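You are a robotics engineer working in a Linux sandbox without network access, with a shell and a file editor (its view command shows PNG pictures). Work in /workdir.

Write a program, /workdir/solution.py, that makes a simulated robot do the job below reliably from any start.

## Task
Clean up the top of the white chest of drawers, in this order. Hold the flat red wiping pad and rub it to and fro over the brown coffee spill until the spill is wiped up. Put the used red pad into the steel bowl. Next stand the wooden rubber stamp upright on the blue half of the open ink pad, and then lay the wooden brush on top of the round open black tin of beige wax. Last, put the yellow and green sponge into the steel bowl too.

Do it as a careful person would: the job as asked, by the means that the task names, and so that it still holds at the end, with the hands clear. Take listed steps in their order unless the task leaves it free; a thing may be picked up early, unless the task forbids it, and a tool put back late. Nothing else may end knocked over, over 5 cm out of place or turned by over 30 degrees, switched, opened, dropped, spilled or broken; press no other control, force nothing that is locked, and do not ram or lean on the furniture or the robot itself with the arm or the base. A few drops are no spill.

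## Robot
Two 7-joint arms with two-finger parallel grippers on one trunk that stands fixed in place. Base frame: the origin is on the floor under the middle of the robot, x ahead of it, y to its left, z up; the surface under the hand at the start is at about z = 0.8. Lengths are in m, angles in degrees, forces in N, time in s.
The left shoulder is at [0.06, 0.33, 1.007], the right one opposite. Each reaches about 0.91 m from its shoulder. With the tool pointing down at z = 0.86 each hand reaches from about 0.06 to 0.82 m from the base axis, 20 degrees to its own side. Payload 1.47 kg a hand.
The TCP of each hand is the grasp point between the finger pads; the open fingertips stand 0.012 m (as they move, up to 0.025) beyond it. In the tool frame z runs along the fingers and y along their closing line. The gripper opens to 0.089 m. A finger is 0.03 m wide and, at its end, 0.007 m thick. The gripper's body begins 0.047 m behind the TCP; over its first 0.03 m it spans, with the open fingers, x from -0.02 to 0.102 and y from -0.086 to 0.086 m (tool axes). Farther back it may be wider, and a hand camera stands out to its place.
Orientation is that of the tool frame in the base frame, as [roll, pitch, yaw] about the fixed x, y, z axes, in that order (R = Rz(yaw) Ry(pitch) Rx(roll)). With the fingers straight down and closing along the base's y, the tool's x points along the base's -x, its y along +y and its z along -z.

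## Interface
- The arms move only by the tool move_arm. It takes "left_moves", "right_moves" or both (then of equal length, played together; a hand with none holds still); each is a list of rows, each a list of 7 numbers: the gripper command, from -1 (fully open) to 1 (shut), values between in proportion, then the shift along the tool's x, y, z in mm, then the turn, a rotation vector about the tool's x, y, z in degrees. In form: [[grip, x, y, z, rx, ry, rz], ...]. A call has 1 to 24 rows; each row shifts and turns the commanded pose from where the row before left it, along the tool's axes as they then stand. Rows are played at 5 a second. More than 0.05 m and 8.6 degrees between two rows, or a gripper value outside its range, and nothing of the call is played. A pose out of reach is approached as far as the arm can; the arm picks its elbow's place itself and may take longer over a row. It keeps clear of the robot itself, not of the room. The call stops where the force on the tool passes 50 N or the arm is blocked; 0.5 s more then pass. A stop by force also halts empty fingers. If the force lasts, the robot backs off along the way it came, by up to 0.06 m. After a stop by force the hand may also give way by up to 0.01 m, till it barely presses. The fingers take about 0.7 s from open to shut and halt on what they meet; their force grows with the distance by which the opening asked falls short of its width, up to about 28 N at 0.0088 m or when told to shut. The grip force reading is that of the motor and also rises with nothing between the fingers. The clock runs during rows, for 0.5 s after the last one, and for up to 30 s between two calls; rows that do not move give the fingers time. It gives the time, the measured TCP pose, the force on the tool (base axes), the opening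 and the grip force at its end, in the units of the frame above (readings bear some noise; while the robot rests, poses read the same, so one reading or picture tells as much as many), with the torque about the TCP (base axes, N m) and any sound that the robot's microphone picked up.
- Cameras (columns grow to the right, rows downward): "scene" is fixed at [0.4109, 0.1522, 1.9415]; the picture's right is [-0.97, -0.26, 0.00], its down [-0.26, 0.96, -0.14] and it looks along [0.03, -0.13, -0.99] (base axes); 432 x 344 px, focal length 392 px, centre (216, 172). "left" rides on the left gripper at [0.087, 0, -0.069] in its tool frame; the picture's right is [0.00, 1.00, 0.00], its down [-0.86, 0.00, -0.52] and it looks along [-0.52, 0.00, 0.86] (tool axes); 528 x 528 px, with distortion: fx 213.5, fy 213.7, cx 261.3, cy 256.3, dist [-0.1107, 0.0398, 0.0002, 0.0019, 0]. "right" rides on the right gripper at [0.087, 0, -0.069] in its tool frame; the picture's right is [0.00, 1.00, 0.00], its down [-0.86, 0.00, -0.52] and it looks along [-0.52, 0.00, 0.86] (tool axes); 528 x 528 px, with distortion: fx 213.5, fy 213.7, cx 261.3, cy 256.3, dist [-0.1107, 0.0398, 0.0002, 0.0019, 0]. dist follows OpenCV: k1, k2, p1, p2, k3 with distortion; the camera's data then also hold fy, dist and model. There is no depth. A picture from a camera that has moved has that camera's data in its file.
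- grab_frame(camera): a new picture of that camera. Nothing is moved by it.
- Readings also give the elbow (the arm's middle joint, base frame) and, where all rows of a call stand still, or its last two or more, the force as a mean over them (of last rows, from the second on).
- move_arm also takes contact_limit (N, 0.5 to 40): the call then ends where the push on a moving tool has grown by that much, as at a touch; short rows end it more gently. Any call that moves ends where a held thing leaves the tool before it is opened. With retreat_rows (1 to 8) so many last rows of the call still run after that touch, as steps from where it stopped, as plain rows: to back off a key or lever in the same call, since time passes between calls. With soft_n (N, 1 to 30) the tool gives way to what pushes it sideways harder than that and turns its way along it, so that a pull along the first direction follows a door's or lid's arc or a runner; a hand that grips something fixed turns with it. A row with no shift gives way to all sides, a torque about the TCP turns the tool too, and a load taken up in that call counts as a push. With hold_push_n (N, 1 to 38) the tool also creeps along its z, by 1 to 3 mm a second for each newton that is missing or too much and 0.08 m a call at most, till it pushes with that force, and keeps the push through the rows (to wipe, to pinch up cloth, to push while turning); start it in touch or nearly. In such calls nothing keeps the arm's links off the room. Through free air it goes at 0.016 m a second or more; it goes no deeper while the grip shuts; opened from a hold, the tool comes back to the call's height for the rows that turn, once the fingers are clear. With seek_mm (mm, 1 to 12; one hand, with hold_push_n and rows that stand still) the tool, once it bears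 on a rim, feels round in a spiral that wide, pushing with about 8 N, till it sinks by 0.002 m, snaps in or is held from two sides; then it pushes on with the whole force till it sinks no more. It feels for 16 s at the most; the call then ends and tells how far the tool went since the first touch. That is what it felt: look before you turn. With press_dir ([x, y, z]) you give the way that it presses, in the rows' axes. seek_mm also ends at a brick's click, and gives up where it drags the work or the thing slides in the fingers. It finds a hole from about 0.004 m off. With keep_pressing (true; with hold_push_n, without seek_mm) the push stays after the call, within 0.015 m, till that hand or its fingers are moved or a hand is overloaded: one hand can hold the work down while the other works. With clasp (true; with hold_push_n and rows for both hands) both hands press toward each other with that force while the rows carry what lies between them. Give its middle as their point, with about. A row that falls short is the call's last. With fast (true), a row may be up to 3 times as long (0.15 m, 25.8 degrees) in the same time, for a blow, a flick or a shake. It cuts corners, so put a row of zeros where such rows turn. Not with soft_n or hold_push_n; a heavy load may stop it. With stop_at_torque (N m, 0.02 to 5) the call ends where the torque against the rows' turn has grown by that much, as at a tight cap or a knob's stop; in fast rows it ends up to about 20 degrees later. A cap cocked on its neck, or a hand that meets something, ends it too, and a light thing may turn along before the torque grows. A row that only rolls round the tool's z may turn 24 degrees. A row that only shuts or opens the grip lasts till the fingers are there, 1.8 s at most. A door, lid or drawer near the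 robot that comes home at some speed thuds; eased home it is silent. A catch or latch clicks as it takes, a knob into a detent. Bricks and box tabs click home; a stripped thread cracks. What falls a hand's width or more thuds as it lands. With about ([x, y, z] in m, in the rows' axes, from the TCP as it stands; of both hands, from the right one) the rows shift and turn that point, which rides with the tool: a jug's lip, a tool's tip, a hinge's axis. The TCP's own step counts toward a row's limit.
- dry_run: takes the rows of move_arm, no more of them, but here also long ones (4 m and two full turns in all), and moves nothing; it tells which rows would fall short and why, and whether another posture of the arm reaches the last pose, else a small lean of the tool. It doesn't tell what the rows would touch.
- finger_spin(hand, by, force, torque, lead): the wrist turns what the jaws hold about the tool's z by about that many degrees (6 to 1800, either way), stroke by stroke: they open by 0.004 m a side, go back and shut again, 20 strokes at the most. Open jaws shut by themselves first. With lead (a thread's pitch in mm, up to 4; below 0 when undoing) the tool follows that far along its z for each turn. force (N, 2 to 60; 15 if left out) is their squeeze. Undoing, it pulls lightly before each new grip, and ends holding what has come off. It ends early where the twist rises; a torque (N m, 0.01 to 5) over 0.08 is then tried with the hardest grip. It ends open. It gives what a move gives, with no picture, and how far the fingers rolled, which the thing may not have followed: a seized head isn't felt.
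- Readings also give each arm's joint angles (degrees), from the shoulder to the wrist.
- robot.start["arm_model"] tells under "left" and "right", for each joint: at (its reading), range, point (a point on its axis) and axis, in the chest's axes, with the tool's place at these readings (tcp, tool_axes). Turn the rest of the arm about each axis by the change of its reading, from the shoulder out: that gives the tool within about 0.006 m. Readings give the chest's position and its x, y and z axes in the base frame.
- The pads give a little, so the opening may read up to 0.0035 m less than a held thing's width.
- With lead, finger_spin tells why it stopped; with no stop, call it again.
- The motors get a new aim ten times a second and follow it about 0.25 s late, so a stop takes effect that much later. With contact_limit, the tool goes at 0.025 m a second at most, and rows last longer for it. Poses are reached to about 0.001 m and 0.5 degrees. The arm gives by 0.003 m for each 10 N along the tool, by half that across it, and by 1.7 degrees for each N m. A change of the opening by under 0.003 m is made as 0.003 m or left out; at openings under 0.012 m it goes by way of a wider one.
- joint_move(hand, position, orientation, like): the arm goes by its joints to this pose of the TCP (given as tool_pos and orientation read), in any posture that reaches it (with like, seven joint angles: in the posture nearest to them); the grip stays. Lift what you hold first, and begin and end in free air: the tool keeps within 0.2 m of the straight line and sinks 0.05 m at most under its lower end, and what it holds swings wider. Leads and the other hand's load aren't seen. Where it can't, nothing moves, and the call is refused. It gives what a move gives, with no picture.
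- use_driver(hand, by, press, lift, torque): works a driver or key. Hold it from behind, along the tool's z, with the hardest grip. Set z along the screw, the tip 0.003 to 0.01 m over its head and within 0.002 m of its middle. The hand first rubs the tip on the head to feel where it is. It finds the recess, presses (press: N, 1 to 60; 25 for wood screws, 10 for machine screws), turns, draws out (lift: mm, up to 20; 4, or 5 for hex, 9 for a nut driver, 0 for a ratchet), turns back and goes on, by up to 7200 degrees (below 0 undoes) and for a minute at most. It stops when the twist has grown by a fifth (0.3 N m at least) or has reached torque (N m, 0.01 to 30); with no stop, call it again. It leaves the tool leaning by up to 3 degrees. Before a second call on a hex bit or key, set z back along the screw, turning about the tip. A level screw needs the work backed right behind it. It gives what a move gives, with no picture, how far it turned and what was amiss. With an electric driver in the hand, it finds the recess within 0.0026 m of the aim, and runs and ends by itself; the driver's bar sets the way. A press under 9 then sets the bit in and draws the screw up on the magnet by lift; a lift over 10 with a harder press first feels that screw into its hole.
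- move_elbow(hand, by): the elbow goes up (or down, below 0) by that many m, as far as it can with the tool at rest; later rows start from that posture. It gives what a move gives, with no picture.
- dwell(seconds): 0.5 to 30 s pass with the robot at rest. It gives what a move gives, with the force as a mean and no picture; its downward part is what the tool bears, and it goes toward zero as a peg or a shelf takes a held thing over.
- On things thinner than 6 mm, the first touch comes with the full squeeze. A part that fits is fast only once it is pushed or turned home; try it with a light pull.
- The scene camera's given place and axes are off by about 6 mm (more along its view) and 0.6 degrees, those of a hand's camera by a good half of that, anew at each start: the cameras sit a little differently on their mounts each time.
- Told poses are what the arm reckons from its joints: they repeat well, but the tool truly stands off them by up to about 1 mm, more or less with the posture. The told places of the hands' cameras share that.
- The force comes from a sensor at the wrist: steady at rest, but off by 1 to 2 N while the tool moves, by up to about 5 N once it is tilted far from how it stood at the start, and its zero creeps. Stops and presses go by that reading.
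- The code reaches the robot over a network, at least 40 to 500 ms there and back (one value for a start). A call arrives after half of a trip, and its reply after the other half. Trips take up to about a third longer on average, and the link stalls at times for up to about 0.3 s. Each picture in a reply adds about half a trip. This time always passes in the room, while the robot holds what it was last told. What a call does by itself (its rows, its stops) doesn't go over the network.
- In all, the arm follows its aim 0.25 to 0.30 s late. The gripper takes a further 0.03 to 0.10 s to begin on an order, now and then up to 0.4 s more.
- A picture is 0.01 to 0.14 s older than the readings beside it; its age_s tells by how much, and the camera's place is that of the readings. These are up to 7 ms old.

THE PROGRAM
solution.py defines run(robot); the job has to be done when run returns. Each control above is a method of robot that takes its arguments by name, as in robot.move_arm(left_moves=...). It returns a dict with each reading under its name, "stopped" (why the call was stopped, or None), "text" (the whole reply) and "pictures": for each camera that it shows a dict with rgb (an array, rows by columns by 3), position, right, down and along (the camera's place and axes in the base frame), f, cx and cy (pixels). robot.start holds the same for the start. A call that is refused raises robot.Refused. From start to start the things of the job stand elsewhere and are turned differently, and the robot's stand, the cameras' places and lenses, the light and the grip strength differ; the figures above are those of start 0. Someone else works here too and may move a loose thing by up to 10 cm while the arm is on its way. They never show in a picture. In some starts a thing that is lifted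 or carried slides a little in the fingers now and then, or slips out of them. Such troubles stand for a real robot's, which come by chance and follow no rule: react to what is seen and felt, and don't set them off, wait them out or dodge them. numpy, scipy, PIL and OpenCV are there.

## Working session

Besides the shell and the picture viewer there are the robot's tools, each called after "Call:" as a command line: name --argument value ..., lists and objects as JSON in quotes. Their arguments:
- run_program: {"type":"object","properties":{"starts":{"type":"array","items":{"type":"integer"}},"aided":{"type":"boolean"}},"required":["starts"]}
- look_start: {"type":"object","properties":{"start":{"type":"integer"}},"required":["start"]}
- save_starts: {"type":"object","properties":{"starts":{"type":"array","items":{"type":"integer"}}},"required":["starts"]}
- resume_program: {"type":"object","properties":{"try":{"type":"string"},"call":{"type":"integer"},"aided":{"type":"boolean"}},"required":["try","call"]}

Start 0 reads:
t: 0.0
left_tool_pos: [0.3657, 0.1402, 1.2167]
left_orientation: [-180.0, 0.0, -180.0]
left_ft_force: [0.0, 0.0, 0.0]
left_wrist_torque: [0.0, 0.0, 0.0]
left_finger_gap: 0.0887
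left_grasp_force: 0.1
left_joint angles: [58.5, -17.0, -19.9, 91.2, -5.9, 104.7, -142.1]
left_elbow: [0.0549, 0.3722, 1.302]
right_tool_pos: [0.3717, -0.1227, 1.1668]
right_orientation: [-180.0, 0.0, -180.0]
right_ft_force: [0.0, 0.0, 0.0]
right_wrist_torque: [0.0, 0.0, 0.0]
right_finger_gap: 0.0887
right_grasp_force: 0.1
right_joint angles: [55.1, -17.8, -16.7, 101.2, -5.1, 95.9, -141.3]
right_elbow: [0.0482, -0.373, 1.301]
chest position: [0.0001, 0.0001, 1.007]
chest axes: [[1.0, -0.0002, 0.0], [0.0002, 1.0, 0.0], [0.0, 0.0, 1.0]]
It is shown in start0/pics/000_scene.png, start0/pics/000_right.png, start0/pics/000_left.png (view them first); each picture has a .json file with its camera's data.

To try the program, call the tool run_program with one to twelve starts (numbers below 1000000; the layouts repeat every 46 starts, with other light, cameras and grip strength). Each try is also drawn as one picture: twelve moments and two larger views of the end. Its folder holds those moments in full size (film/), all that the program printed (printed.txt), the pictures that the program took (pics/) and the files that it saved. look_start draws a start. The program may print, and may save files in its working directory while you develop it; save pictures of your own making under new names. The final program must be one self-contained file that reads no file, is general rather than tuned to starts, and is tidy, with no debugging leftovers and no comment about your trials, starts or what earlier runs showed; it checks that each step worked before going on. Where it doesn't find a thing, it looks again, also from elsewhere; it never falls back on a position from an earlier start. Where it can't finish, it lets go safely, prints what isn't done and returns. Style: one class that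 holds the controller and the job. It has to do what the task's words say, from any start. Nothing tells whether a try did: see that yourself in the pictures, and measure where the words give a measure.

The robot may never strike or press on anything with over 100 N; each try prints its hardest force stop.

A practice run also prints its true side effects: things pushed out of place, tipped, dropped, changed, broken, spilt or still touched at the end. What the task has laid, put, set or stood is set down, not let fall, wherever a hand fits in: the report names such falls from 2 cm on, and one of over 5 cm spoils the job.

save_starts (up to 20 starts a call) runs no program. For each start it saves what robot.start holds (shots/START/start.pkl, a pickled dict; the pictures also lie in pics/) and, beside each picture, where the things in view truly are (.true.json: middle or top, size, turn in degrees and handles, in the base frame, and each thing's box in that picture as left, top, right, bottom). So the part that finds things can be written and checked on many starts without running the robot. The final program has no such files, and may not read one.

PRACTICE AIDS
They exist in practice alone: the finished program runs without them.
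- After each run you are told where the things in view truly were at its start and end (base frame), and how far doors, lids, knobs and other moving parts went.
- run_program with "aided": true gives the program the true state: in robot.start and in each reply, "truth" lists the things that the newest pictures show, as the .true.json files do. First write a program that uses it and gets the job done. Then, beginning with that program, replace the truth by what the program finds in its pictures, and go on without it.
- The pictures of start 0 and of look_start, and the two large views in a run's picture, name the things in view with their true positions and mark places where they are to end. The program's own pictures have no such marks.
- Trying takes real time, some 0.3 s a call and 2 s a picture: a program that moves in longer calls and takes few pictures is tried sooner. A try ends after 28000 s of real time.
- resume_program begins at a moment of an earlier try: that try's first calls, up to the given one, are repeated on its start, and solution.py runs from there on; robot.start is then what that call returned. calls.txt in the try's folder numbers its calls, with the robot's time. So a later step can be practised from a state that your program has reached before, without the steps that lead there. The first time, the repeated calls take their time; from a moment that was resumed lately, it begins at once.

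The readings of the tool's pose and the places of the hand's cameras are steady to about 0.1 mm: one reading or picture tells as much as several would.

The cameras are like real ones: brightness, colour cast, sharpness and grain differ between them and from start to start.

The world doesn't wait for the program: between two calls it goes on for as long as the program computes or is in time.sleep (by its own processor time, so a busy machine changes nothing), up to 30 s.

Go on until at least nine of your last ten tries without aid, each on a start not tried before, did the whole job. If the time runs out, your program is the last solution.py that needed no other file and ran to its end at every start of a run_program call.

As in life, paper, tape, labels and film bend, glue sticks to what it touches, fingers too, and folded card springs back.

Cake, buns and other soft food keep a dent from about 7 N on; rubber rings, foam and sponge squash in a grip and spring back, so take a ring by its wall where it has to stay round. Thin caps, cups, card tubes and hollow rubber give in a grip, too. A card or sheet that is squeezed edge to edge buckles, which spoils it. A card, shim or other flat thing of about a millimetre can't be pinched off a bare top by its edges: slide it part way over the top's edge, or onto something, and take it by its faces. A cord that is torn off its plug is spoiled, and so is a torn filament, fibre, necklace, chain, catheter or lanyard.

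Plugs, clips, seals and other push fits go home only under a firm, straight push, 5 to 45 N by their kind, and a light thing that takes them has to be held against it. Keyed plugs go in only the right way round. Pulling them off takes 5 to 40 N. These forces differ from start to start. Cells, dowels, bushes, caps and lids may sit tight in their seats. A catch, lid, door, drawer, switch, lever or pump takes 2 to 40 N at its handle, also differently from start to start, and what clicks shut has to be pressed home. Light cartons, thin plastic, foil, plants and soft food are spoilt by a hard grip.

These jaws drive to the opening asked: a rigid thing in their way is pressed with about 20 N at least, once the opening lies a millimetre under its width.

```bash
cd /workdir; ls -laR . | head -50; for f in start0/pics/*.json; do echo $f; cat $f; echo; done; nproc; free -g; python3 -c "import cv2, scipy, numpy; print(cv2.__version__, scipy.__version__, numpy.__version__)"; pip list 2>/dev/null
```

```text
.:
total 16
drwxr-xr-x  4 agent agent 4096 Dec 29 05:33 .
drwxr-xr-x 22 root  root  4096 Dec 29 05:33 ..
drwxr-xr-x  2 agent agent 4096 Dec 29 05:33 pics
drwxr-xr-x  3 agent agent 4096 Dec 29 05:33 start0

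./pics:
total 8
drwxr-xr-x 2 agent agent 4096 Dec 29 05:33 .
drwxr-xr-x 4 agent agent 4096 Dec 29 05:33 ..

./start0:
total 12
drwxr-xr-x 3 agent agent 4096 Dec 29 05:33 .
drwxr-xr-x 4 agent agent 4096 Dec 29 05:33 ..
drwxr-xr-x 2 agent agent 4096 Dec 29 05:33 pics

./start0/pics:
total 932
drwxr-xr-x 2 agent agent   4096 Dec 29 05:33 .
drwxr-xr-x 3 agent agent   4096 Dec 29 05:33 ..
-rw-r--r-- 1 agent agent    272 Jan  1  1970 000_left.json
-rw-r--r-- 1 agent agent 317654 Jan  1  1970 000_left.png
-rw-r--r-- 1 agent agent    274 Jan  1  1970 000_right.json
-rw-r--r-- 1 agent agent 389823 Jan  1  1970 000_right.png
-rw-r--r-- 1 agent agent    198 Jan  1  1970 000_scene.json
-rw-r--r-- 1 agent agent 218116 Jan  1  1970 000_scene.png
start0/pics/000_left.json
{"position": [0.2793, 0.14, 1.2862], "right": [0.0014, 1.0, 0.0001], "down": [0.8558, -0.0012, 0.5173], "along": [0.5173, -0.0007, -0.8558], "f": 213.5, "cx": 261.3, "cy": 256.3, "fy": 213.7, "dist": [-0.1107, 0.0398, 0.0002, 0.0019, 0], "model": "radial", "age_s": 0.042}
start0/pics/000_right.json
{"position": [0.2849, -0.1229, 1.237], "right": [0.0019, 1.0, 0.0006], "down": [0.8557, -0.0019, 0.5174], "along": [0.5174, -0.0005, -0.8557], "f": 213.5, "cx": 261.3, "cy": 256.3, "fy": 213.7, "dist": [-0.1107, 0.0398, 0.0002, 0.0019, 0], "model": "radial", "age_s": 0.024}
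start0/pics/000_scene.json
{"position": [0.4109, 0.1522, 1.9415], "right": [-0.9663, -0.2574, 0.0], "down": [-0.255, 0.9574, -0.1357], "along": [0.0349, -0.1312, -0.9907], "f": 392.1, "cx": 216.0, "cy": 172.0, "age_s": 0.098}
2
               total        used        free      shared  buff/cache   available
Mem:               3           0           3           0           0           3
Swap:              0           0           0
4.12.0 1.16.1 2.3.5
```

View /workdir/start0/pics/000_scene.png

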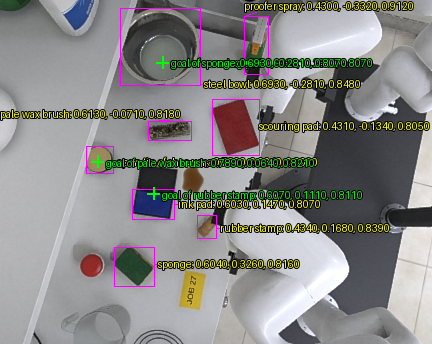

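View /workdir/start0/pics/000_right.png

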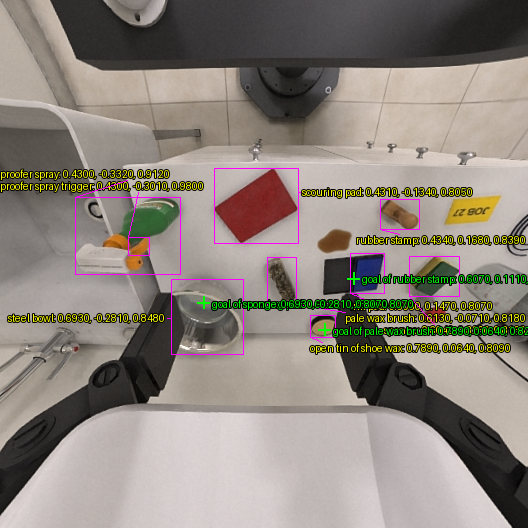

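View /workdir/start0/pics/000_left.png

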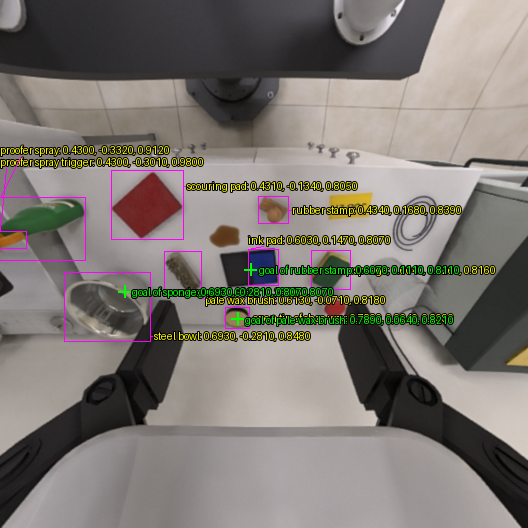

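Call:
save_starts --starts '[0,1,2,3,4,5,6,7,8,9,10,11,12,13,14,15,16,17,18,19]'

```text
shots/0: start.pkl, pics/000_scene.true.json, pics/000_right.true.json, pics/000_left.true.json
shots/1: start.pkl, pics/000_scene.true.json, pics/000_right.true.json, pics/000_left.true.json
shots/2: start.pkl, pics/000_scene.true.json, pics/000_right.true.json, pics/000_left.true.json
shots/3: start.pkl, pics/000_scene.true.json, pics/000_right.true.json, pics/000_left.true.json
shots/4: start.pkl, pics/000_scene.true.json, pics/000_right.true.json, pics/000_left.true.json
shots/5: start.pkl, pics/000_scene.true.json, pics/000_right.true.json, pics/000_left.true.json
shots/6: start.pkl, pics/000_scene.true.json, pics/000_right.true.json, pics/000_left.true.json
shots/7: start.pkl, pics/000_scene.true.json, pics/000_right.true.json, pics/000_left.true.json
shots/8: start.pkl, pics/000_scene.true.json, pics/000_right.true.json, pics/000_left.true.json
shots/9: start.pkl, pics/000_scene.true.json, pics/000_right.true.json, pics/000_left.true.json
shots/10: start.pkl, pics/000_scene.true.json, pics/000_right.true.json, pics/000_left.true.json
shots/11: start.pkl, pics/000_scene.true.json, pics/000_right.true.json, pics/000_left.true.json
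shots/12: start.pkl, pics/000_scene.true.json, pics/000_right.true.json, pics/000_left.true.json
shots/13: start.pkl, pics/000_scene.true.json, pics/000_right.true.json, pics/000_left.true.json
shots/14: start.pkl, pics/000_scene.true.json, pics/000_right.true.json, pics/000_left.true.json
shots/15: start.pkl, pics/000_scene.true.json, pics/000_right.true.json, pics/000_left.true.json
shots/16: start.pkl, pics/000_scene.true.json, pics/000_right.true.json, pics/000_left.true.json
shots/17: start.pkl, pics/000_scene.true.json, pics/000_right.true.json, pics/000_left.true.json
shots/18: start.pkl, pics/000_scene.true.json, pics/000_right.true.json, pics/000_left.true.json
shots/19: start.pkl, pics/000_scene.true.json, pics/000_right.true.json, pics/000_left.true.json
```

```bash
cd /workdir; ls -la shots/0 shots/0/pics; cat shots/0/pics/000_scene.true.json; echo; python3 -c "
import pickle
d=pickle.load(open('shots/0/start.pkl','rb'))
for k,v in d.items():
    if k=='pictures':
        for c,p in v.items(): print(c,{a:(b if a!='rgb' else b.shape) for a,b in p.items()})
    else: print(k,':',v)
"
```

```text
shots/0:
total 2088
drwxr-xr-x  3 agent agent    4096 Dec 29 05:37 .
drwxr-xr-x 22 agent agent    4096 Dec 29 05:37 ..
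drwxr-xr-x  2 agent agent    4096 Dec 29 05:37 pics
-rw-r--r--  1 agent agent 2123416 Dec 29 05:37 start.pkl

shots/0/pics:
total 916
drwxr-xr-x 2 agent agent   4096 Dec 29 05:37 .
drwxr-xr-x 3 agent agent   4096 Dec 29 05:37 ..
-rw-r--r-- 1 agent agent    272 Jan  1  1970 000_left.json
-rw-r--r-- 1 agent agent 307312 Jan  1  1970 000_left.png
-rw-r--r-- 1 agent agent   1713 Jan  1  1970 000_left.true.json
-rw-r--r-- 1 agent agent    274 Jan  1  1970 000_right.json
-rw-r--r-- 1 agent agent 386011 Jan  1  1970 000_right.png
-rw-r--r-- 1 agent agent   1715 Jan  1  1970 000_right.true.json
-rw-r--r-- 1 agent agent    198 Jan  1  1970 000_scene.json
-rw-r--r-- 1 agent agent 204720 Jan  1  1970 000_scene.png
-rw-r--r-- 1 agent agent   1680 Jan  1  1970 000_scene.true.json
{"time_s": 0.0, "things": [{"name": "scouring pad", "centre": [0.431, -0.134, 0.805], "size": [0.15, 0.1, 0.009], "yaw": 123.0, "tilt": 0, "foot_top_z": [0.8, 0.809], "box": [212, 99, 259, 155]}, {"name": "steel bowl", "centre": [0.693, -0.281, 0.848], "size": [0.226, 0.223, 0.096], "yaw": 95.0, "tilt": 0, "foot_top_z": [0.8, 0.896], "box": [120, 8, 200, 85]}, {"name": "rubber stamp", "centre": [0.434, 0.168, 0.839], "size": [0.062, 0.032, 0.078], "yaw": 62.0, "tilt": 0, "foot_top_z": [0.8, 0.878], "handles": [[0.434, 0.168, 0.861]], "box": [197, 215, 216, 238]}, {"name": "ink pad", "centre": [0.603, 0.147, 0.807], "size": [0.11, 0.072, 0.014], "yaw": -173.0, "tilt": 0, "foot_top_z": [0.8, 0.814], "box": [132, 189, 174, 219]}, {"name": "pale wax brush", "centre": [0.613, -0.071, 0.818], "size": [0.036, 0.12, 0.036], "yaw": 113.0, "tilt": 0, "foot_top_z": [0.8, 0.836], "box": [148, 121, 191, 140]}, {"name": "open tin of shoe wax", "centre": [0.789, 0.064, 0.809], "size": [0.076, 0.076, 0.018], "yaw": 11.0, "tilt":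 0, "foot_top_z": [0.8, 0.818], "box": [86, 146, 113, 173]}, {"name": "sponge", "centre": [0.604, 0.326, 0.816], "corners": [[0.657, 0.334, 0.817], [0.576, 0.372, 0.803], [0.551, 0.318, 0.817], [0.632, 0.28, 0.829]], "top_z": 0.832, "box": [114, 247, 154, 286]}, {"name": "proofer spray trigger", "centre": [0.43, -0.301, 0.98], "handles": [[0.43, -0.294, 0.975]], "moves": "turns", "axis": [-1.0, 0.0, 0.0], "pivot": [0.43, -0.305, 1.003], "now": -0.0, "shut_open": [0.0, 20.0]}, {"name": "proofer spray", "centre": [0.43, -0.332, 0.912], "size": [0.099, 0.052, 0.225], "yaw": -90.0, "tilt": 0, "foot_top_z": [0.8, 1.025], "box": [244, 16, 268, 74]}]}
stopped : None
text : t: 0.0
left_tool_pos: [0.3657, 0.1402, 1.2167]
left_orientation: [-180.0, 0.0, -180.0]
left_ft_force: [0.0, 0.0, 0.0]
left_wrist_torque: [0.0, 0.0, 0.0]
left_finger_gap: 0.0887
left_grasp_force: 0.1
left_joint angles: [58.5, -17.0, -19.9, 91.2, -5.9, 104.7, -142.1]
left_elbow: [0.0549, 0.3722, 1.302]
right_tool_pos: [0.3717, -0.1227, 1.1668]
right_orientation: [-180.0, 0.0, -180.0]
right_ft_force: [0.0, 0.0, 0.0]
right_wrist_torque: [0.0, 0.0, 0.0]
right_finger_gap: 0.0887
right_grasp_force: 0.1
right_joint angles: [55.1, -17.8, -16.7, 101.2, -5.1, 95.9, -141.3]
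right_elbow: [0.0482, -0.373, 1.301]
chest position: [0.0001, 0.0001, 1.007]
chest axes: [[1.0, -0.0002, 0.0], [0.0002, 1.0, 0.0], [0.0, 0.0, 1.0]]
t : 0.0
left_tool_pos : [0.3657, 0.1402, 1.2167]
left_orientation : [-180.0, 0.0, -180.0]
left_ft_force : [0.0, 0.0, 0.0]
left_wrist_torque : [0.0, 0.0, 0.0]
left_finger_gap : 0.0887
left_grasp_force : 0.1
left_joint angles : [58.5, -17.0, -19.9, 91.2, -5.9, 104.7, -142.1]
left_elbow : [0.0549, 0.3722, 1.302]
right_tool_pos : [0.3717, -0.1227, 1.1668]
right_orientation : [-180.0, 0.0, -180.0]
right_ft_force : [0.0, 0.0, 0.0]
right_wrist_torque : [0.0, 0.0, 0.0]
right_finger_gap : 0.0887
right_grasp_force : 0.1
right_joint angles : [55.1, -17.8, -16.7, 101.2, -5.1, 95.9, -141.3]
right_elbow : [0.0482, -0.373, 1.301]
chest position : [0.0001, 0.0001, 1.007]
chest axes : [[1.0, -0.0002, 0.0], [0.0002, 1.0, 0.0], [0.0, 0.0, 1.0]]
scene {'position': array([0.4109, 0.1522, 1.9415]), 'right': array([-0.9663, -0.2574,  0.    ]), 'down': array([-0.255 ,  0.9574, -0.1357]), 'along': array([ 0.0349, -0.1312, -0.9907]), 'f': 392.1, 'cx': 216.0, 'cy': 172.0, 'age_s': 0.098, 'rgb': (344, 432, 3)}
right {'position': array([ 0.2849, -0.1229,  1.237 ]), 'right': array([1.9e-03, 1.0e+00, 6.0e-04]), 'down': array([ 0.8557, -0.0019,  0.5174]), 'along': array([ 5.174e-01, -5.000e-04, -8.557e-01]), 'f': 213.5, 'cx': 261.3, 'cy': 256.3, 'fy': 213.7, 'dist': array([-0.1107,  0.0398,  0.0002,  0.0019,  0.    ]), 'model': 'radial', 'age_s': 0.024, 'rgb': (528, 528, 3)}
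left {'position': array([0.2793, 0.14  , 1.2862]), 'right': array([1.4e-03, 1.0e+00, 1.0e-04]), 'down': array([ 0.8558, -0.0012,  0.5173]), 'along': array([ 5.173e-01, -7.000e-04, -8.558e-01]), 'f': 213.5, 'cx': 261.3, 'cy': 256.3, 'fy': 213.7, 'dist': array([-0.1107,  0.0398,  0.0002,  0.0019,  0.    ]), 'model': 'radial', 'age_s': 0.042, 'rgb': (528, 528, 3)}
arm_model : {'left': {'at': [58.51, -17.02, -19.89, 91.23, -5.91, 104.74, -142.07], 'range': [[-175.0, 175.0], [-116.0, 118.0], [-175.0, 175.0], [-3.0, 181.0], [-175.0, 175.0], [-95.0, 178.0], [-175.0, 175.0]], 'point': [[0.06, 0.33, 0.0], [0.06, 0.33, 0.0], [0.0152, 0.4031, 0.2802], [0.0551, 0.3722, 0.2946], [0.3058, 0.1871, 0.4564], [0.3058, 0.1871, 0.4564], [0.3658, 0.1403, 0.3594]], 'axis': [[0.0, 0.0, -1.0], [0.8527, 0.5223, 0.0], [0.1529, -0.2496, -0.9562], [0.6319, 0.7686, -0.0996], [-0.7629, 0.5942, -0.2547], [0.6145, 0.7889, -0.0001], [-0.0001, 0.0002, 1.0]], 'slides': [False, False, False, False, False, False, False], 'tcp': [0.3658, 0.1403, 0.2096], 'tool_axes': [[-1.0, -0.0003, -0.0001], [-0.0003, 1.0, -0.0002], [0.0001, -0.0002, -1.0]]}, 'right': {'at': [55.14, -17.82, -16.67, 101.15, -5.05, 95.91, -141.3], 'range': [[-175.0, 175.0], [-116.0, 118.0], [-175.0, 175.0], [-3.0, 181.0], [-175.0, 175.0], [-95.0, 178.0], [-175.0, 175.0]], 'point': [[0.06, -0.33, 0.0], [0.06, -0.33, 0.0], [0.0088, -0.4036, 0.2789], [0.0485, -0.3729, 0.2943], [0.3124, -0.1702, 0.4066], [0.3124, -0.1702, 0.4066], [0.3717, -0.1227, 0.3096]], 'axis': [[0.0, 0.0, 1.0], [-0.8205, 0.5716, 0.0], [-0.1749, -0.2511, 0.952], [-0.6299, 0.7717, 0.0878], [0.7763, 0.6219, 0.1035], [-0.6252, 0.7804, 0.0002], [0.0002, 0.0005, -1.0]], 'slides': [False, False, False, False, False, False, False], 'tcp': [0.3718, -0.1226, 0.1598], 'tool_axes': [[-1.0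, 0.0001, -0.0002], [0.0001, 1.0, 0.0005], [0.0002, 0.0005, -1.0]]}}
```

Call:
save_starts --starts '[20,21,22,23,24,25,26,27,28,29,30,31,32,33,34,35,36,37,38,39]'

```text
shots/20: start.pkl, pics/000_scene.true.json, pics/000_right.true.json, pics/000_left.true.json
shots/21: start.pkl, pics/000_scene.true.json, pics/000_right.true.json, pics/000_left.true.json
shots/22: start.pkl, pics/000_scene.true.json, pics/000_right.true.json, pics/000_left.true.json
shots/23: start.pkl, pics/000_scene.true.json, pics/000_right.true.json, pics/000_left.true.json
shots/24: start.pkl, pics/000_scene.true.json, pics/000_right.true.json, pics/000_left.true.json
shots/25: start.pkl, pics/000_scene.true.json, pics/000_right.true.json, pics/000_left.true.json
shots/26: start.pkl, pics/000_scene.true.json, pics/000_right.true.json, pics/000_left.true.json
shots/27: start.pkl, pics/000_scene.true.json, pics/000_right.true.json, pics/000_left.true.json
shots/28: start.pkl, pics/000_scene.true.json, pics/000_right.true.json, pics/000_left.true.json
shots/29: start.pkl, pics/000_scene.true.json, pics/000_right.true.json, pics/000_left.true.json
shots/30: start.pkl, pics/000_scene.true.json, pics/000_right.true.json, pics/000_left.true.json
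shots/31: start.pkl, pics/000_scene.true.json, pics/000_right.true.json, pics/000_left.true.json
shots/32: start.pkl, pics/000_scene.true.json, pics/000_right.true.json, pics/000_left.true.json
shots/33: start.pkl, pics/000_scene.true.json, pics/000_right.true.json, pics/000_left.true.json
shots/34: start.pkl, pics/000_scene.true.json, pics/000_right.true.json, pics/000_left.true.json
shots/35: start.pkl, pics/000_scene.true.json, pics/000_right.true.json, pics/000_left.true.json
shots/36: start.pkl, pics/000_scene.true.json, pics/000_right.true.json, pics/000_left.true.json
shots/37: start.pkl, pics/000_scene.true.json, pics/000_right.true.json, pics/000_left.true.json
shots/38: start.pkl, pics/000_scene.true.json, pics/000_right.true.json, pics/000_left.true.json
shots/39: start.pkl, pics/000_scene.true.json, pics/000_right.true.json, pics/000_left.true.json
```

Call:
save_starts --starts '[40,41,42,43,44,45,46,47,48,49,50,51,52,53,54,55,56,57,58,59]'

```text
shots/40: start.pkl, pics/000_scene.true.json, pics/000_right.true.json, pics/000_left.true.json
shots/41: start.pkl, pics/000_scene.true.json, pics/000_right.true.json, pics/000_left.true.json
shots/42: start.pkl, pics/000_scene.true.json, pics/000_right.true.json, pics/000_left.true.json
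shots/43: start.pkl, pics/000_scene.true.json, pics/000_right.true.json, pics/000_left.true.json
shots/44: start.pkl, pics/000_scene.true.json, pics/000_right.true.json, pics/000_left.true.json
shots/45: start.pkl, pics/000_scene.true.json, pics/000_right.true.json, pics/000_left.true.json
shots/46: start.pkl, pics/000_scene.true.json, pics/000_right.true.json, pics/000_left.true.json
shots/47: start.pkl, pics/000_scene.true.json, pics/000_right.true.json, pics/000_left.true.json
shots/48: start.pkl, pics/000_scene.true.json, pics/000_right.true.json, pics/000_left.true.json
shots/49: start.pkl, pics/000_scene.true.json, pics/000_right.true.json, pics/000_left.true.json
shots/50: start.pkl, pics/000_scene.true.json, pics/000_right.true.json, pics/000_left.true.json
shots/51: start.pkl, pics/000_scene.true.json, pics/000_right.true.json, pics/000_left.true.json
shots/52: start.pkl, pics/000_scene.true.json, pics/000_right.true.json, pics/000_left.true.json
shots/53: start.pkl, pics/000_scene.true.json, pics/000_right.true.json, pics/000_left.true.json
shots/54: start.pkl, pics/000_scene.true.json, pics/000_right.true.json, pics/000_left.true.json
shots/55: start.pkl, pics/000_scene.true.json, pics/000_right.true.json, pics/000_left.true.json
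shots/56: start.pkl, pics/000_scene.true.json, pics/000_right.true.json, pics/000_left.true.json
shots/57: start.pkl, pics/000_scene.true.json, pics/000_right.true.json, pics/000_left.true.json
shots/58: start.pkl, pics/000_scene.true.json, pics/000_right.true.json, pics/000_left.true.json
shots/59: start.pkl, pics/000_scene.true.json, pics/000_right.true.json, pics/000_left.true.json
```

```bash
cd /workdir; mkdir -p dev view; cat > dev/common.py <<'E'
import pickle, json, numpy as np, cv2
def load(s):
    d=pickle.load(open(f'/workdir/shots/{s}/start.pkl','rb'))
    T={}
    for c in ['scene','left','right']:
        for t in json.load(open(f'/workdir/shots/{s}/pics/000_{c}.true.json'))['things']:
            T.setdefault(t['name'],t)
    return d,T
def save(name,rgb):
    cv2.imwrite('/workdir/view/'+name,np.ascontiguousarray(rgb[:,:,::-1]))
def tile(ims,cols):
    h=max(i.shape[0] for i in ims); w=max(i.shape[1] for i in ims)
    rows=(len(ims)+cols-1)//cols
    out=np.zeros((rows*h,cols*w,3),np.uint8)
    for k,i in enumerate(ims):
        out[(k//cols)*h:(k//cols)*h+i.shape[0],(k%cols)*w:(k%cols)*w+i.shape[1]]=i
    return out
def label(im,t):
    im=np.ascontiguousarray(im); cv2.putText(im,str(t),(4,18),cv2.FONT_HERSHEY_SIMPLEX,0.6,(255,0,255),2); return im
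E
cd dev; python3 -c "
from common import *
for k in range(0,12,12):
    save(f'scene{k}.png',tile([label(load(s)[0]['pictures']['scene']['rgb'].copy(),s) for s in range(k,k+12)],4))
"
```

```text
(no output)
```

View /workdir/view/scene0.png

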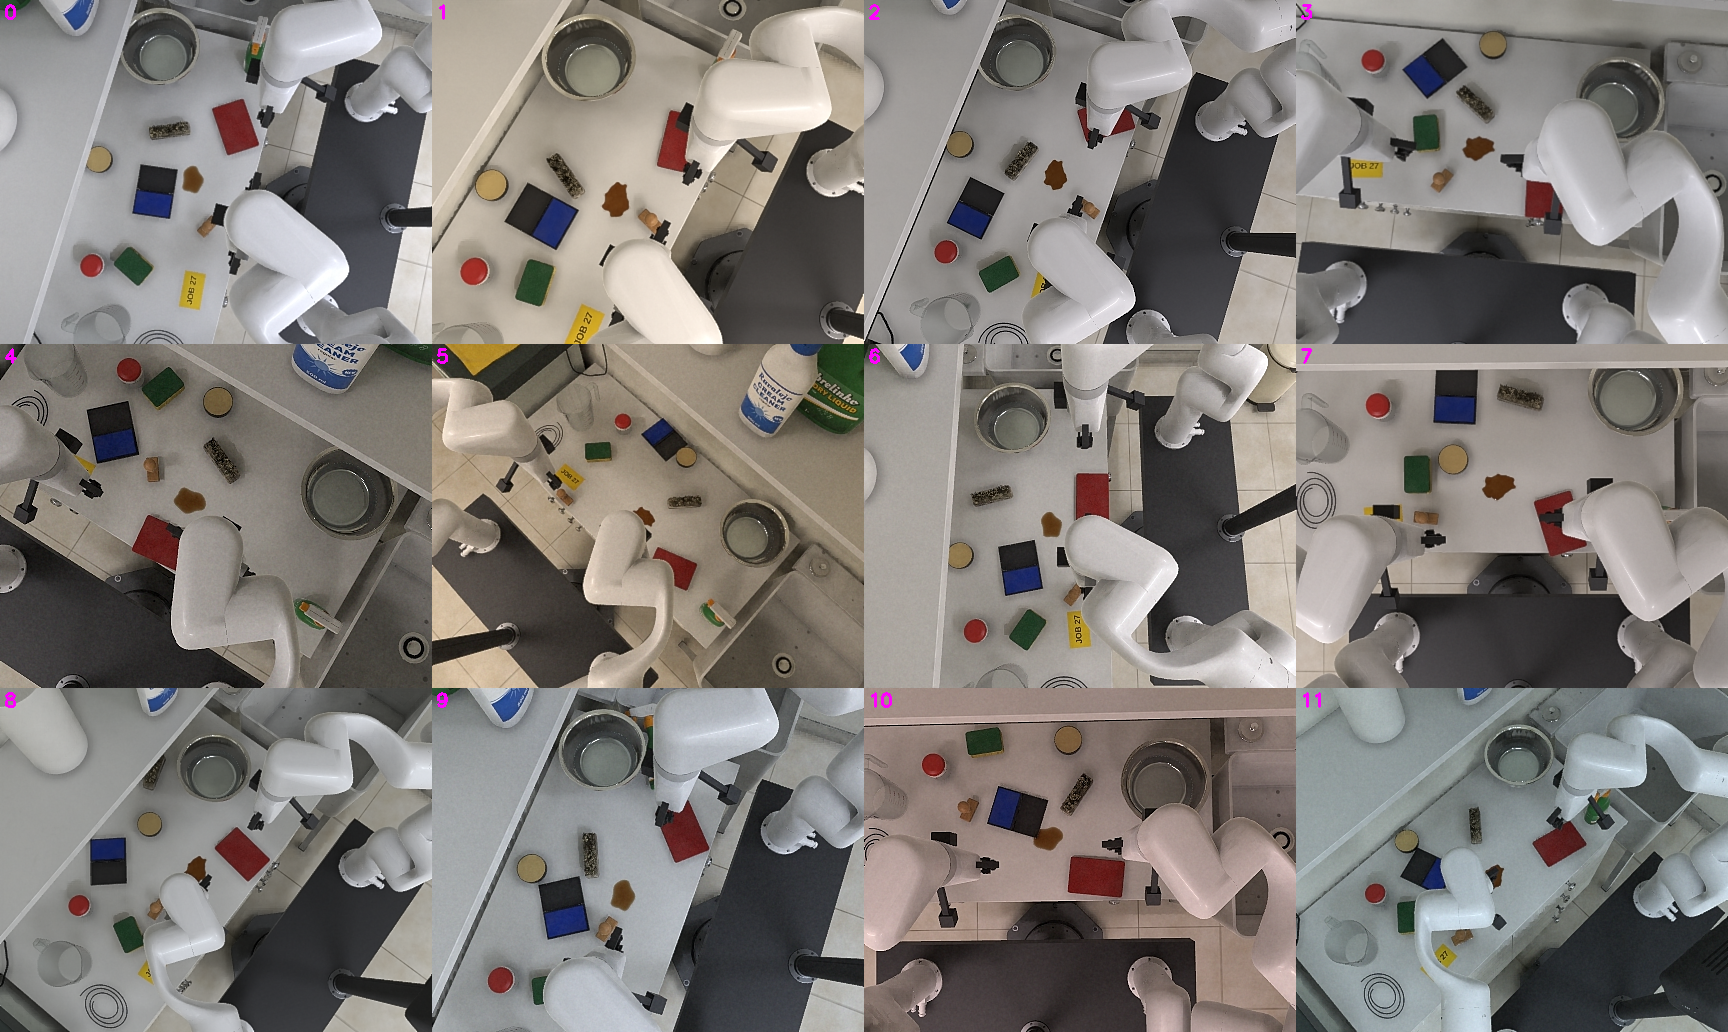

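```bash
cd /workdir/dev; python3 -c "
from common import *
names=set()
for s in range(60):
    d,T=load(s)
    names|=set(T)
print(names)
for n in sorted(names):
    print(n)
    if 'trigger' in n: continue
    for s in range(48):
        d,T=load(s)
        if n in T:
            t=T[n]; print('  ',s,t.get('centre'),t.get('size',t.get('corners')),t.get('yaw'),t.get('tilt'),t.get('foot_top_z',t.get('top_z')))
        else: print('  ',s,'-')
" | cut -c1-170 > /tmp/t.txt; grep -A48 -E '^(scouring pad|steel bowl|rubber stamp)' /tmp/t.txt; head -1 /tmp/t.txt
```

```text
rubber stamp
   0 [0.434, 0.168, 0.839] [0.062, 0.032, 0.078] 62.0 0 [0.8, 0.878]
   1 [0.411, 0.009, 0.839] [0.062, 0.032, 0.078] 163.0 0 [0.8, 0.878]
   2 [0.338, 0.06, 0.839] [0.062, 0.032, 0.078] 163.0 0 [0.8, 0.878]
   3 [0.361, 0.086, 0.839] [0.062, 0.032, 0.078] 146.0 0 [0.8, 0.878]
   4 [0.481, 0.121, 0.839] [0.062, 0.032, 0.078] 36.0 0 [0.8, 0.878]
   5 [0.364, 0.2, 0.839] [0.062, 0.032, 0.078] -89.0 0 [0.8, 0.878]
   6 [0.394, 0.205, 0.839] [0.062, 0.032, 0.078] -129.0 0 [0.8, 0.878]
   7 [0.378, 0.237, 0.839] [0.062, 0.032, 0.078] 84.0 0 [0.8, 0.878]
   8 [0.478, 0.169, 0.839] [0.062, 0.032, 0.078] -87.0 0 [0.8, 0.878]
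   9 [0.418, 0.096, 0.839] [0.062, 0.032, 0.078] 77.0 0 [0.8, 0.878]
   10 [0.543, 0.166, 0.839] [0.062, 0.032, 0.078] 154.0 0 [0.8, 0.878]
   11 [0.385, 0.2, 0.839] [0.062, 0.032, 0.078] -108.0 0 [0.8, 0.878]
   12 [0.377, 0.18, 0.839] [0.062, 0.032, 0.078] 24.0 0 [0.8, 0.878]
   13 [0.468, 0.136, 0.839] [0.062, 0.032, 0.078] -148.0 0 [0.8, 0.878]
   14 [0.316, 0.079, 0.839] [0.062, 0.032, 0.078] 125.0 0 [0.8, 0.878]
   15 [0.448, 0.127, 0.839] [0.062, 0.032, 0.078] 33.0 0 [0.8, 0.878]
   16 [0.361, -0.013, 0.839] [0.062, 0.032, 0.078] -33.0 0 [0.8, 0.878]
   17 [0.293, 0.222, 0.839] [0.062, 0.032, 0.078] 0.0 0 [0.8, 0.878]
   18 [0.327, -0.067, 0.839] [0.062, 0.032, 0.078] 177.0 0 [0.8, 0.878]
   19 [0.572, 0.069, 0.839] [0.062, 0.032, 0.078] -20.0 0 [0.8, 0.878]
   20 [0.502, 0.358, 0.839] [0.062, 0.032, 0.078] -108.0 0 [0.8, 0.878]
   21 [0.397, -0.098, 0.839] [0.062, 0.032, 0.078] -173.0 0 [0.8, 0.878]
   22 [0.314, 0.034, 0.839] [0.062, 0.032, 0.078] 22.0 0 [0.8, 0.878]
   23 [0.364, -0.002, 0.839] [0.062, 0.032, 0.078] -161.0 0 [0.8, 0.878]
   24 [0.42, 0.163, 0.839] [0.062, 0.032, 0.078] 172.0 0 [0.8, 0.878]
   25 [0.285, -0.002, 0.839] [0.062, 0.032, 0.078] -23.0 0 [0.8, 0.878]
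   26 [0.443, 0.158, 0.839] [0.062, 0.032, 0.078] 146.0 0 [0.8, 0.878]
   27 [0.357, -0.019, 0.839] [0.062, 0.032, 0.078] -115.0 0 [0.8, 0.878]
   28 [0.434, 0.098, 0.839] [0.062, 0.032, 0.078] 41.0 0 [0.8, 0.878]
   29 [0.644, -0.003, 0.839] [0.062, 0.032, 0.078] -29.0 0 [0.8, 0.878]
   30 [0.293, -0.057, 0.839] [0.062, 0.032, 0.078] 20.0 0 [0.8, 0.878]
   31 [0.49, 0.133, 0.839] [0.062, 0.032, 0.078] 37.0 0 [0.8, 0.878]
   32 [0.443, 0.225, 0.839] [0.062, 0.032, 0.078] -141.0 0 [0.8, 0.878]
   33 [0.645, 0.02, 0.839] [0.062, 0.032, 0.078] 13.0 0 [0.8, 0.878]
   34 [0.323, 0.086, 0.839] [0.062, 0.032, 0.078] 5.0 0 [0.8, 0.878]
   35 [0.624, 0.027, 0.839] [0.062, 0.032, 0.078] 180.0 0 [0.8, 0.878]
   36 [0.355, -0.038, 0.839] [0.062, 0.032, 0.078] -37.0 0 [0.8, 0.878]
   37 [0.33, 0.204, 0.839] [0.062, 0.032, 0.078] 118.0 0 [0.8, 0.878]
   38 [0.455, 0.112, 0.839] [0.062, 0.032, 0.078] -9.0 0 [0.8, 0.878]
   39 [0.628, 0.233, 0.839] [0.062, 0.032, 0.078] -177.0 0 [0.8, 0.878]
   40 [0.328, -0.013, 0.839] [0.062, 0.032, 0.078] 160.0 0 [0.8, 0.878]
   41 [0.355, 0.052, 0.839] [0.062, 0.032, 0.078] 173.0 0 [0.8, 0.878]
   42 [0.391, 0.185, 0.839] [0.062, 0.032, 0.078] -104.0 0 [0.8, 0.878]
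   43 [0.654, 0.272, 0.839] [0.062, 0.032, 0.078] -8.0 0 [0.8, 0.878]
   44 [0.375, 0.022, 0.839] [0.062, 0.032, 0.078] -112.0 0 [0.8, 0.878]
   45 [0.314, 0.177, 0.839] [0.062, 0.032, 0.078] -150.0 0 [0.8, 0.878]
   46 [0.434, 0.168, 0.839] [0.062, 0.032, 0.078] 62.0 0 [0.8, 0.878]
   47 [0.411, 0.009, 0.839] [0.062, 0.032, 0.078] 163.0 0 [0.8, 0.878]
scouring pad
   0 [0.431, -0.134, 0.805] [0.15, 0.1, 0.009] 123.0 0 [0.8, 0.809]
   1 [0.434, -0.205, 0.805] [0.15, 0.1, 0.009] 105.0 0 [0.8, 0.809]
   2 [0.377, -0.204, 0.805] [0.15, 0.1, 0.009] 36.0 0 [0.8, 0.809]
   3 [0.362, -0.188, 0.805] [0.15, 0.1, 0.009] 2.0 0 [0.8, 0.809]
   4 [0.339, -0.01, 0.805] [0.15, 0.1, 0.009] -82.0 0 [0.8, 0.809]
   5 [0.449, -0.247, 0.805] [0.15, 0.1, 0.009] 111.0 0 [0.8, 0.809]
   6 [0.337, -0.086, 0.805] [0.15, 0.1, 0.009] 89.0 0 [0.8, 0.809]
   7 [0.363, -0.109, 0.805] [0.15, 0.1, 0.009] -163.0 0 [0.8, 0.809]
   8 [0.378, -0.125, 0.805] [0.15, 0.1, 0.009] -8.0 0 [0.8, 0.809]
   9 [0.326, -0.217, 0.805] [0.15, 0.1, 0.009] -48.0 0 [0.8, 0.809]
   10 [0.353, -0.181, 0.805] [0.15, 0.1, 0.009] -96.0 0 [0.8, 0.809]
   11 [0.391, -0.231, 0.805] [0.15, 0.1, 0.009] 77.0 0 [0.8, 0.809]
   12 [0.361, -0.114, 0.805] [0.15, 0.1, 0.009] 96.0 0 [0.8, 0.809]
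   13 [0.361, -0.148, 0.805] [0.15, 0.1, 0.009] -171.0 0 [0.8, 0.809]
   14 [0.419, -0.133, 0.805] [0.15, 0.1, 0.009] -64.0 0 [0.8, 0.809]
   15 [0.382, -0.189, 0.805] [0.15, 0.1, 0.009] 95.0 0 [0.8, 0.809]
   16 [0.343, -0.194, 0.805] [0.15, 0.1, 0.009] 68.0 0 [0.8, 0.809]
   17 [0.335, -0.204, 0.805] [0.15, 0.1, 0.009] 80.0 0 [0.8, 0.809]
   18 [0.358, -0.217, 0.805] [0.15, 0.1, 0.009] 53.0 0 [0.8, 0.809]
   19 [0.362, -0.146, 0.805] [0.15, 0.1, 0.009] 7.0 0 [0.8, 0.809]
   20 [0.385, -0.176, 0.805] [0.15, 0.1, 0.009] 90.0 0 [0.8, 0.809]
   21 [0.429, -0.226, 0.805] [0.15, 0.1, 0.009] 117.0 0 [0.8, 0.809]
   22 [0.345, -0.242, 0.805] [0.15, 0.1, 0.009] -86.0 0 [0.8, 0.809]
   23 [0.376, -0.154, 0.805] [0.15, 0.1, 0.009] 53.0 0 [0.8, 0.809]
   24 [0.353, -0.191, 0.805] [0.15, 0.1, 0.009] 8.0 0 [0.8, 0.809]
   25 [0.313, -0.129, 0.805] [0.15, 0.1, 0.009] 13.0 0 [0.8, 0.809]
   26 [0.414, -0.101, 0.805] [0.15, 0.1, 0.009] 43.0 0 [0.8, 0.809]
   27 [0.364, -0.215, 0.805] [0.15, 0.1, 0.009] -15.0 0 [0.8, 0.809]
   28 [0.365, -0.135, 0.805] [0.15, 0.1, 0.009] 83.0 0 [0.8, 0.809]
   29 [0.411, -0.123, 0.805] [0.15, 0.1, 0.009] 5.0 0 [0.8, 0.809]
   30 [0.347, -0.182, 0.805] [0.15, 0.1, 0.009] -164.0 0 [0.8, 0.809]
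   31 [0.391, -0.269, 0.805] [0.15, 0.1, 0.009] 0.0 0 [0.8, 0.809]
   32 [0.421, -0.174, 0.805] [0.15, 0.1, 0.009] -101.0 0 [0.8, 0.809]
   33 [0.44, -0.16, 0.805] [0.15, 0.1, 0.009] -90.0 0 [0.8, 0.809]
   34 [0.351, -0.225, 0.805] [0.15, 0.1, 0.009] 140.0 0 [0.8, 0.809]
   35 [0.416, -0.141, 0.805] [0.15, 0.1, 0.009] 21.0 0 [0.8, 0.809]
   36 [0.381, -0.184, 0.805] [0.15, 0.1, 0.009] -13.0 0 [0.8, 0.809]
   37 [0.375, -0.219, 0.805] [0.15, 0.1, 0.009] 115.0 0 [0.8, 0.809]
   38 [0.408, -0.258, 0.804] [0.15, 0.1, 0.009] 144.0 0 [0.8, 0.809]
   39 [0.37, -0.236, 0.805] [0.15, 0.1, 0.009] 2.0 0 [0.8, 0.809]
   40 [0.356, -0.231, 0.805] [0.15, 0.1, 0.009] -76.0 0 [0.8, 0.809]
   41 [0.346, -0.139, 0.805] [0.15, 0.1, 0.009] 1.0 0 [0.8, 0.809]
   42 [0.349, -0.266, 0.805] [0.15, 0.1, 0.009] 179.0 0 [0.8, 0.809]
   43 [0.426, -0.103, 0.805] [0.15, 0.1, 0.009] -56.0 0 [0.8, 0.809]
   44 [0.454, -0.189, 0.805] [0.15, 0.1, 0.009] -84.0 0 [0.8, 0.809]
   45 [0.378, -0.167, 0.805] [0.15, 0.1, 0.009] 113.0 0 [0.8, 0.809]
   46 [0.431, -0.134, 0.805] [0.15, 0.1, 0.009] 123.0 0 [0.8, 0.809]
   47 [0.434, -0.205, 0.805] [0.15, 0.1, 0.009] 105.0 0 [0.8, 0.809]
--
steel bowl
   0 [0.693, -0.281, 0.848] [0.226, 0.223, 0.096] 95.0 0 [0.8, 0.896]
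   1 [0.724, -0.263, 0.848] [0.226, 0.223, 0.096] 136.0 0 [0.8, 0.896]
   2 [0.674, -0.276, 0.848] [0.226, 0.223, 0.096] -98.0 0 [0.8, 0.896]
   3 [0.601, -0.352, 0.848] [0.226, 0.223, 0.096] -166.0 0 [0.8, 0.896]
   4 [0.666, -0.317, 0.848] [0.226, 0.223, 0.096] -128.0 0 [0.8, 0.896]
   5 [0.709, -0.36, 0.848] [0.226, 0.223, 0.096] -155.0 0 [0.8, 0.896]
   6 [0.573, -0.305, 0.848] [0.226, 0.223, 0.096] 161.0 0 [0.8, 0.896]
   7 [0.683, -0.281, 0.848] [0.226, 0.223, 0.096] 87.0 0 [0.8, 0.896]
   8 [0.6, -0.27, 0.848] [0.226, 0.223, 0.096] -90.0 0 [0.8, 0.896]
   9 [0.589, -0.326, 0.848] [0.226, 0.223, 0.096] -26.0 0 [0.8, 0.896]
   10 [0.592, -0.358, 0.848] [0.226, 0.223, 0.096] -68.0 0 [0.8, 0.896]
   11 [0.682, -0.332, 0.848] [0.226, 0.223, 0.096] -107.0 0 [0.8, 0.896]
   12 [0.654, -0.305, 0.848] [0.226, 0.223, 0.096] 75.0 0 [0.8, 0.896]
   13 [0.652, -0.308, 0.848] [0.226, 0.223, 0.096] 12.0 0 [0.8, 0.896]
   14 [0.672, -0.25, 0.848] [0.226, 0.223, 0.096] -168.0 0 [0.8, 0.896]
   15 [0.687, -0.323, 0.848] [0.226, 0.223, 0.096] 78.0 0 [0.8, 0.896]
   16 [0.681, -0.309, 0.848] [0.226, 0.223, 0.096] 164.0 0 [0.8, 0.896]
   17 [0.6, -0.36, 0.848] [0.226, 0.223, 0.096] -91.0 0 [0.8, 0.896]
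   18 [0.673, -0.364, 0.848] [0.226, 0.223, 0.096] 1.0 0 [0.8, 0.896]
   19 [0.676, -0.247, 0.848] [0.226, 0.223, 0.096] -149.0 0 [0.8, 0.896]
   20 [0.645, -0.328, 0.848] [0.226, 0.223, 0.096] -147.0 0 [0.8, 0.896]
   21 [0.672, -0.346, 0.848] [0.226, 0.223, 0.096] -96.0 0 [0.8, 0.896]
   22 [0.586, -0.376, 0.848] [0.226, 0.223, 0.096] -107.0 0 [0.8, 0.896]
   23 [0.638, -0.295, 0.848] [0.226, 0.223, 0.096] -162.0 0 [0.8, 0.896]
   24 [0.651, -0.256, 0.848] [0.226, 0.223, 0.096] -175.0 0 [0.8, 0.896]
   25 [0.538, -0.296, 0.848] [0.226, 0.223, 0.096] -5.0 0 [0.8, 0.896]
   26 [0.71, -0.263, 0.848] [0.226, 0.223, 0.096] 109.0 0 [0.8, 0.896]
   27 [0.624, -0.343, 0.848] [0.226, 0.223, 0.096] -60.0 0 [0.8, 0.896]
   28 [0.655, -0.309, 0.848] [0.226, 0.223, 0.096] -4.0 0 [0.8, 0.896]
   29 [0.662, -0.294, 0.848] [0.226, 0.223, 0.096] 160.0 0 [0.8, 0.896]
   30 [0.599, -0.327, 0.848] [0.226, 0.223, 0.096] -119.0 0 [0.8, 0.896]
   31 [0.627, -0.326, 0.848] [0.226, 0.223, 0.096] 169.0 0 [0.8, 0.896]
   32 [0.669, -0.233, 0.848] [0.226, 0.223, 0.096] -105.0 0 [0.8, 0.896]
   33 [0.634, -0.21, 0.848] [0.226, 0.223, 0.096] -98.0 0 [0.8, 0.896]
   34 [0.632, -0.32, 0.848] [0.226, 0.223, 0.096] -54.0 0 [0.8, 0.896]
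   35 [0.722, -0.264, 0.848] [0.226, 0.223, 0.096] -146.0 0 [0.8, 0.896]
   36 [0.674, -0.291, 0.848] [0.226, 0.223, 0.096] -93.0 0 [0.8, 0.896]
   37 [0.637, -0.289, 0.848] [0.226, 0.223, 0.096] -42.0 0 [0.8, 0.896]
   38 [0.727, -0.362, 0.848] [0.226, 0.223, 0.096] 110.0 0 [0.8, 0.896]
   39 [0.618, -0.329, 0.848] [0.226, 0.223, 0.096] -51.0 0 [0.8, 0.896]
   40 [0.563, -0.276, 0.848] [0.226, 0.223, 0.096] 92.0 0 [0.8, 0.896]
   41 [0.635, -0.229, 0.848] [0.226, 0.223, 0.096] -147.0 0 [0.8, 0.896]
   42 [0.648, -0.218, 0.848] [0.226, 0.223, 0.096] 4.0 0 [0.8, 0.896]
   43 [0.733, -0.258, 0.848] [0.226, 0.223, 0.096] 116.0 0 [0.8, 0.896]
   44 [0.694, -0.218, 0.848] [0.226, 0.223, 0.096] -162.0 0 [0.8, 0.896]
   45 [0.637, -0.295, 0.848] [0.226, 0.223, 0.096] 23.0 0 [0.8, 0.896]
   46 [0.693, -0.281, 0.848] [0.226, 0.223, 0.096] 95.0 0 [0.8, 0.896]
   47 [0.724, -0.263, 0.848] [0.226, 0.223, 0.096] 136.0 0 [0.8, 0.896]
{'dial', 'ink pad', 'ink pad lid', 'proofer spray trigger', 'scouring pad', 'sponge', 'top right supply chest drawer', 'kitchen roll', 'proofer spray', 'measuring jug', '
```

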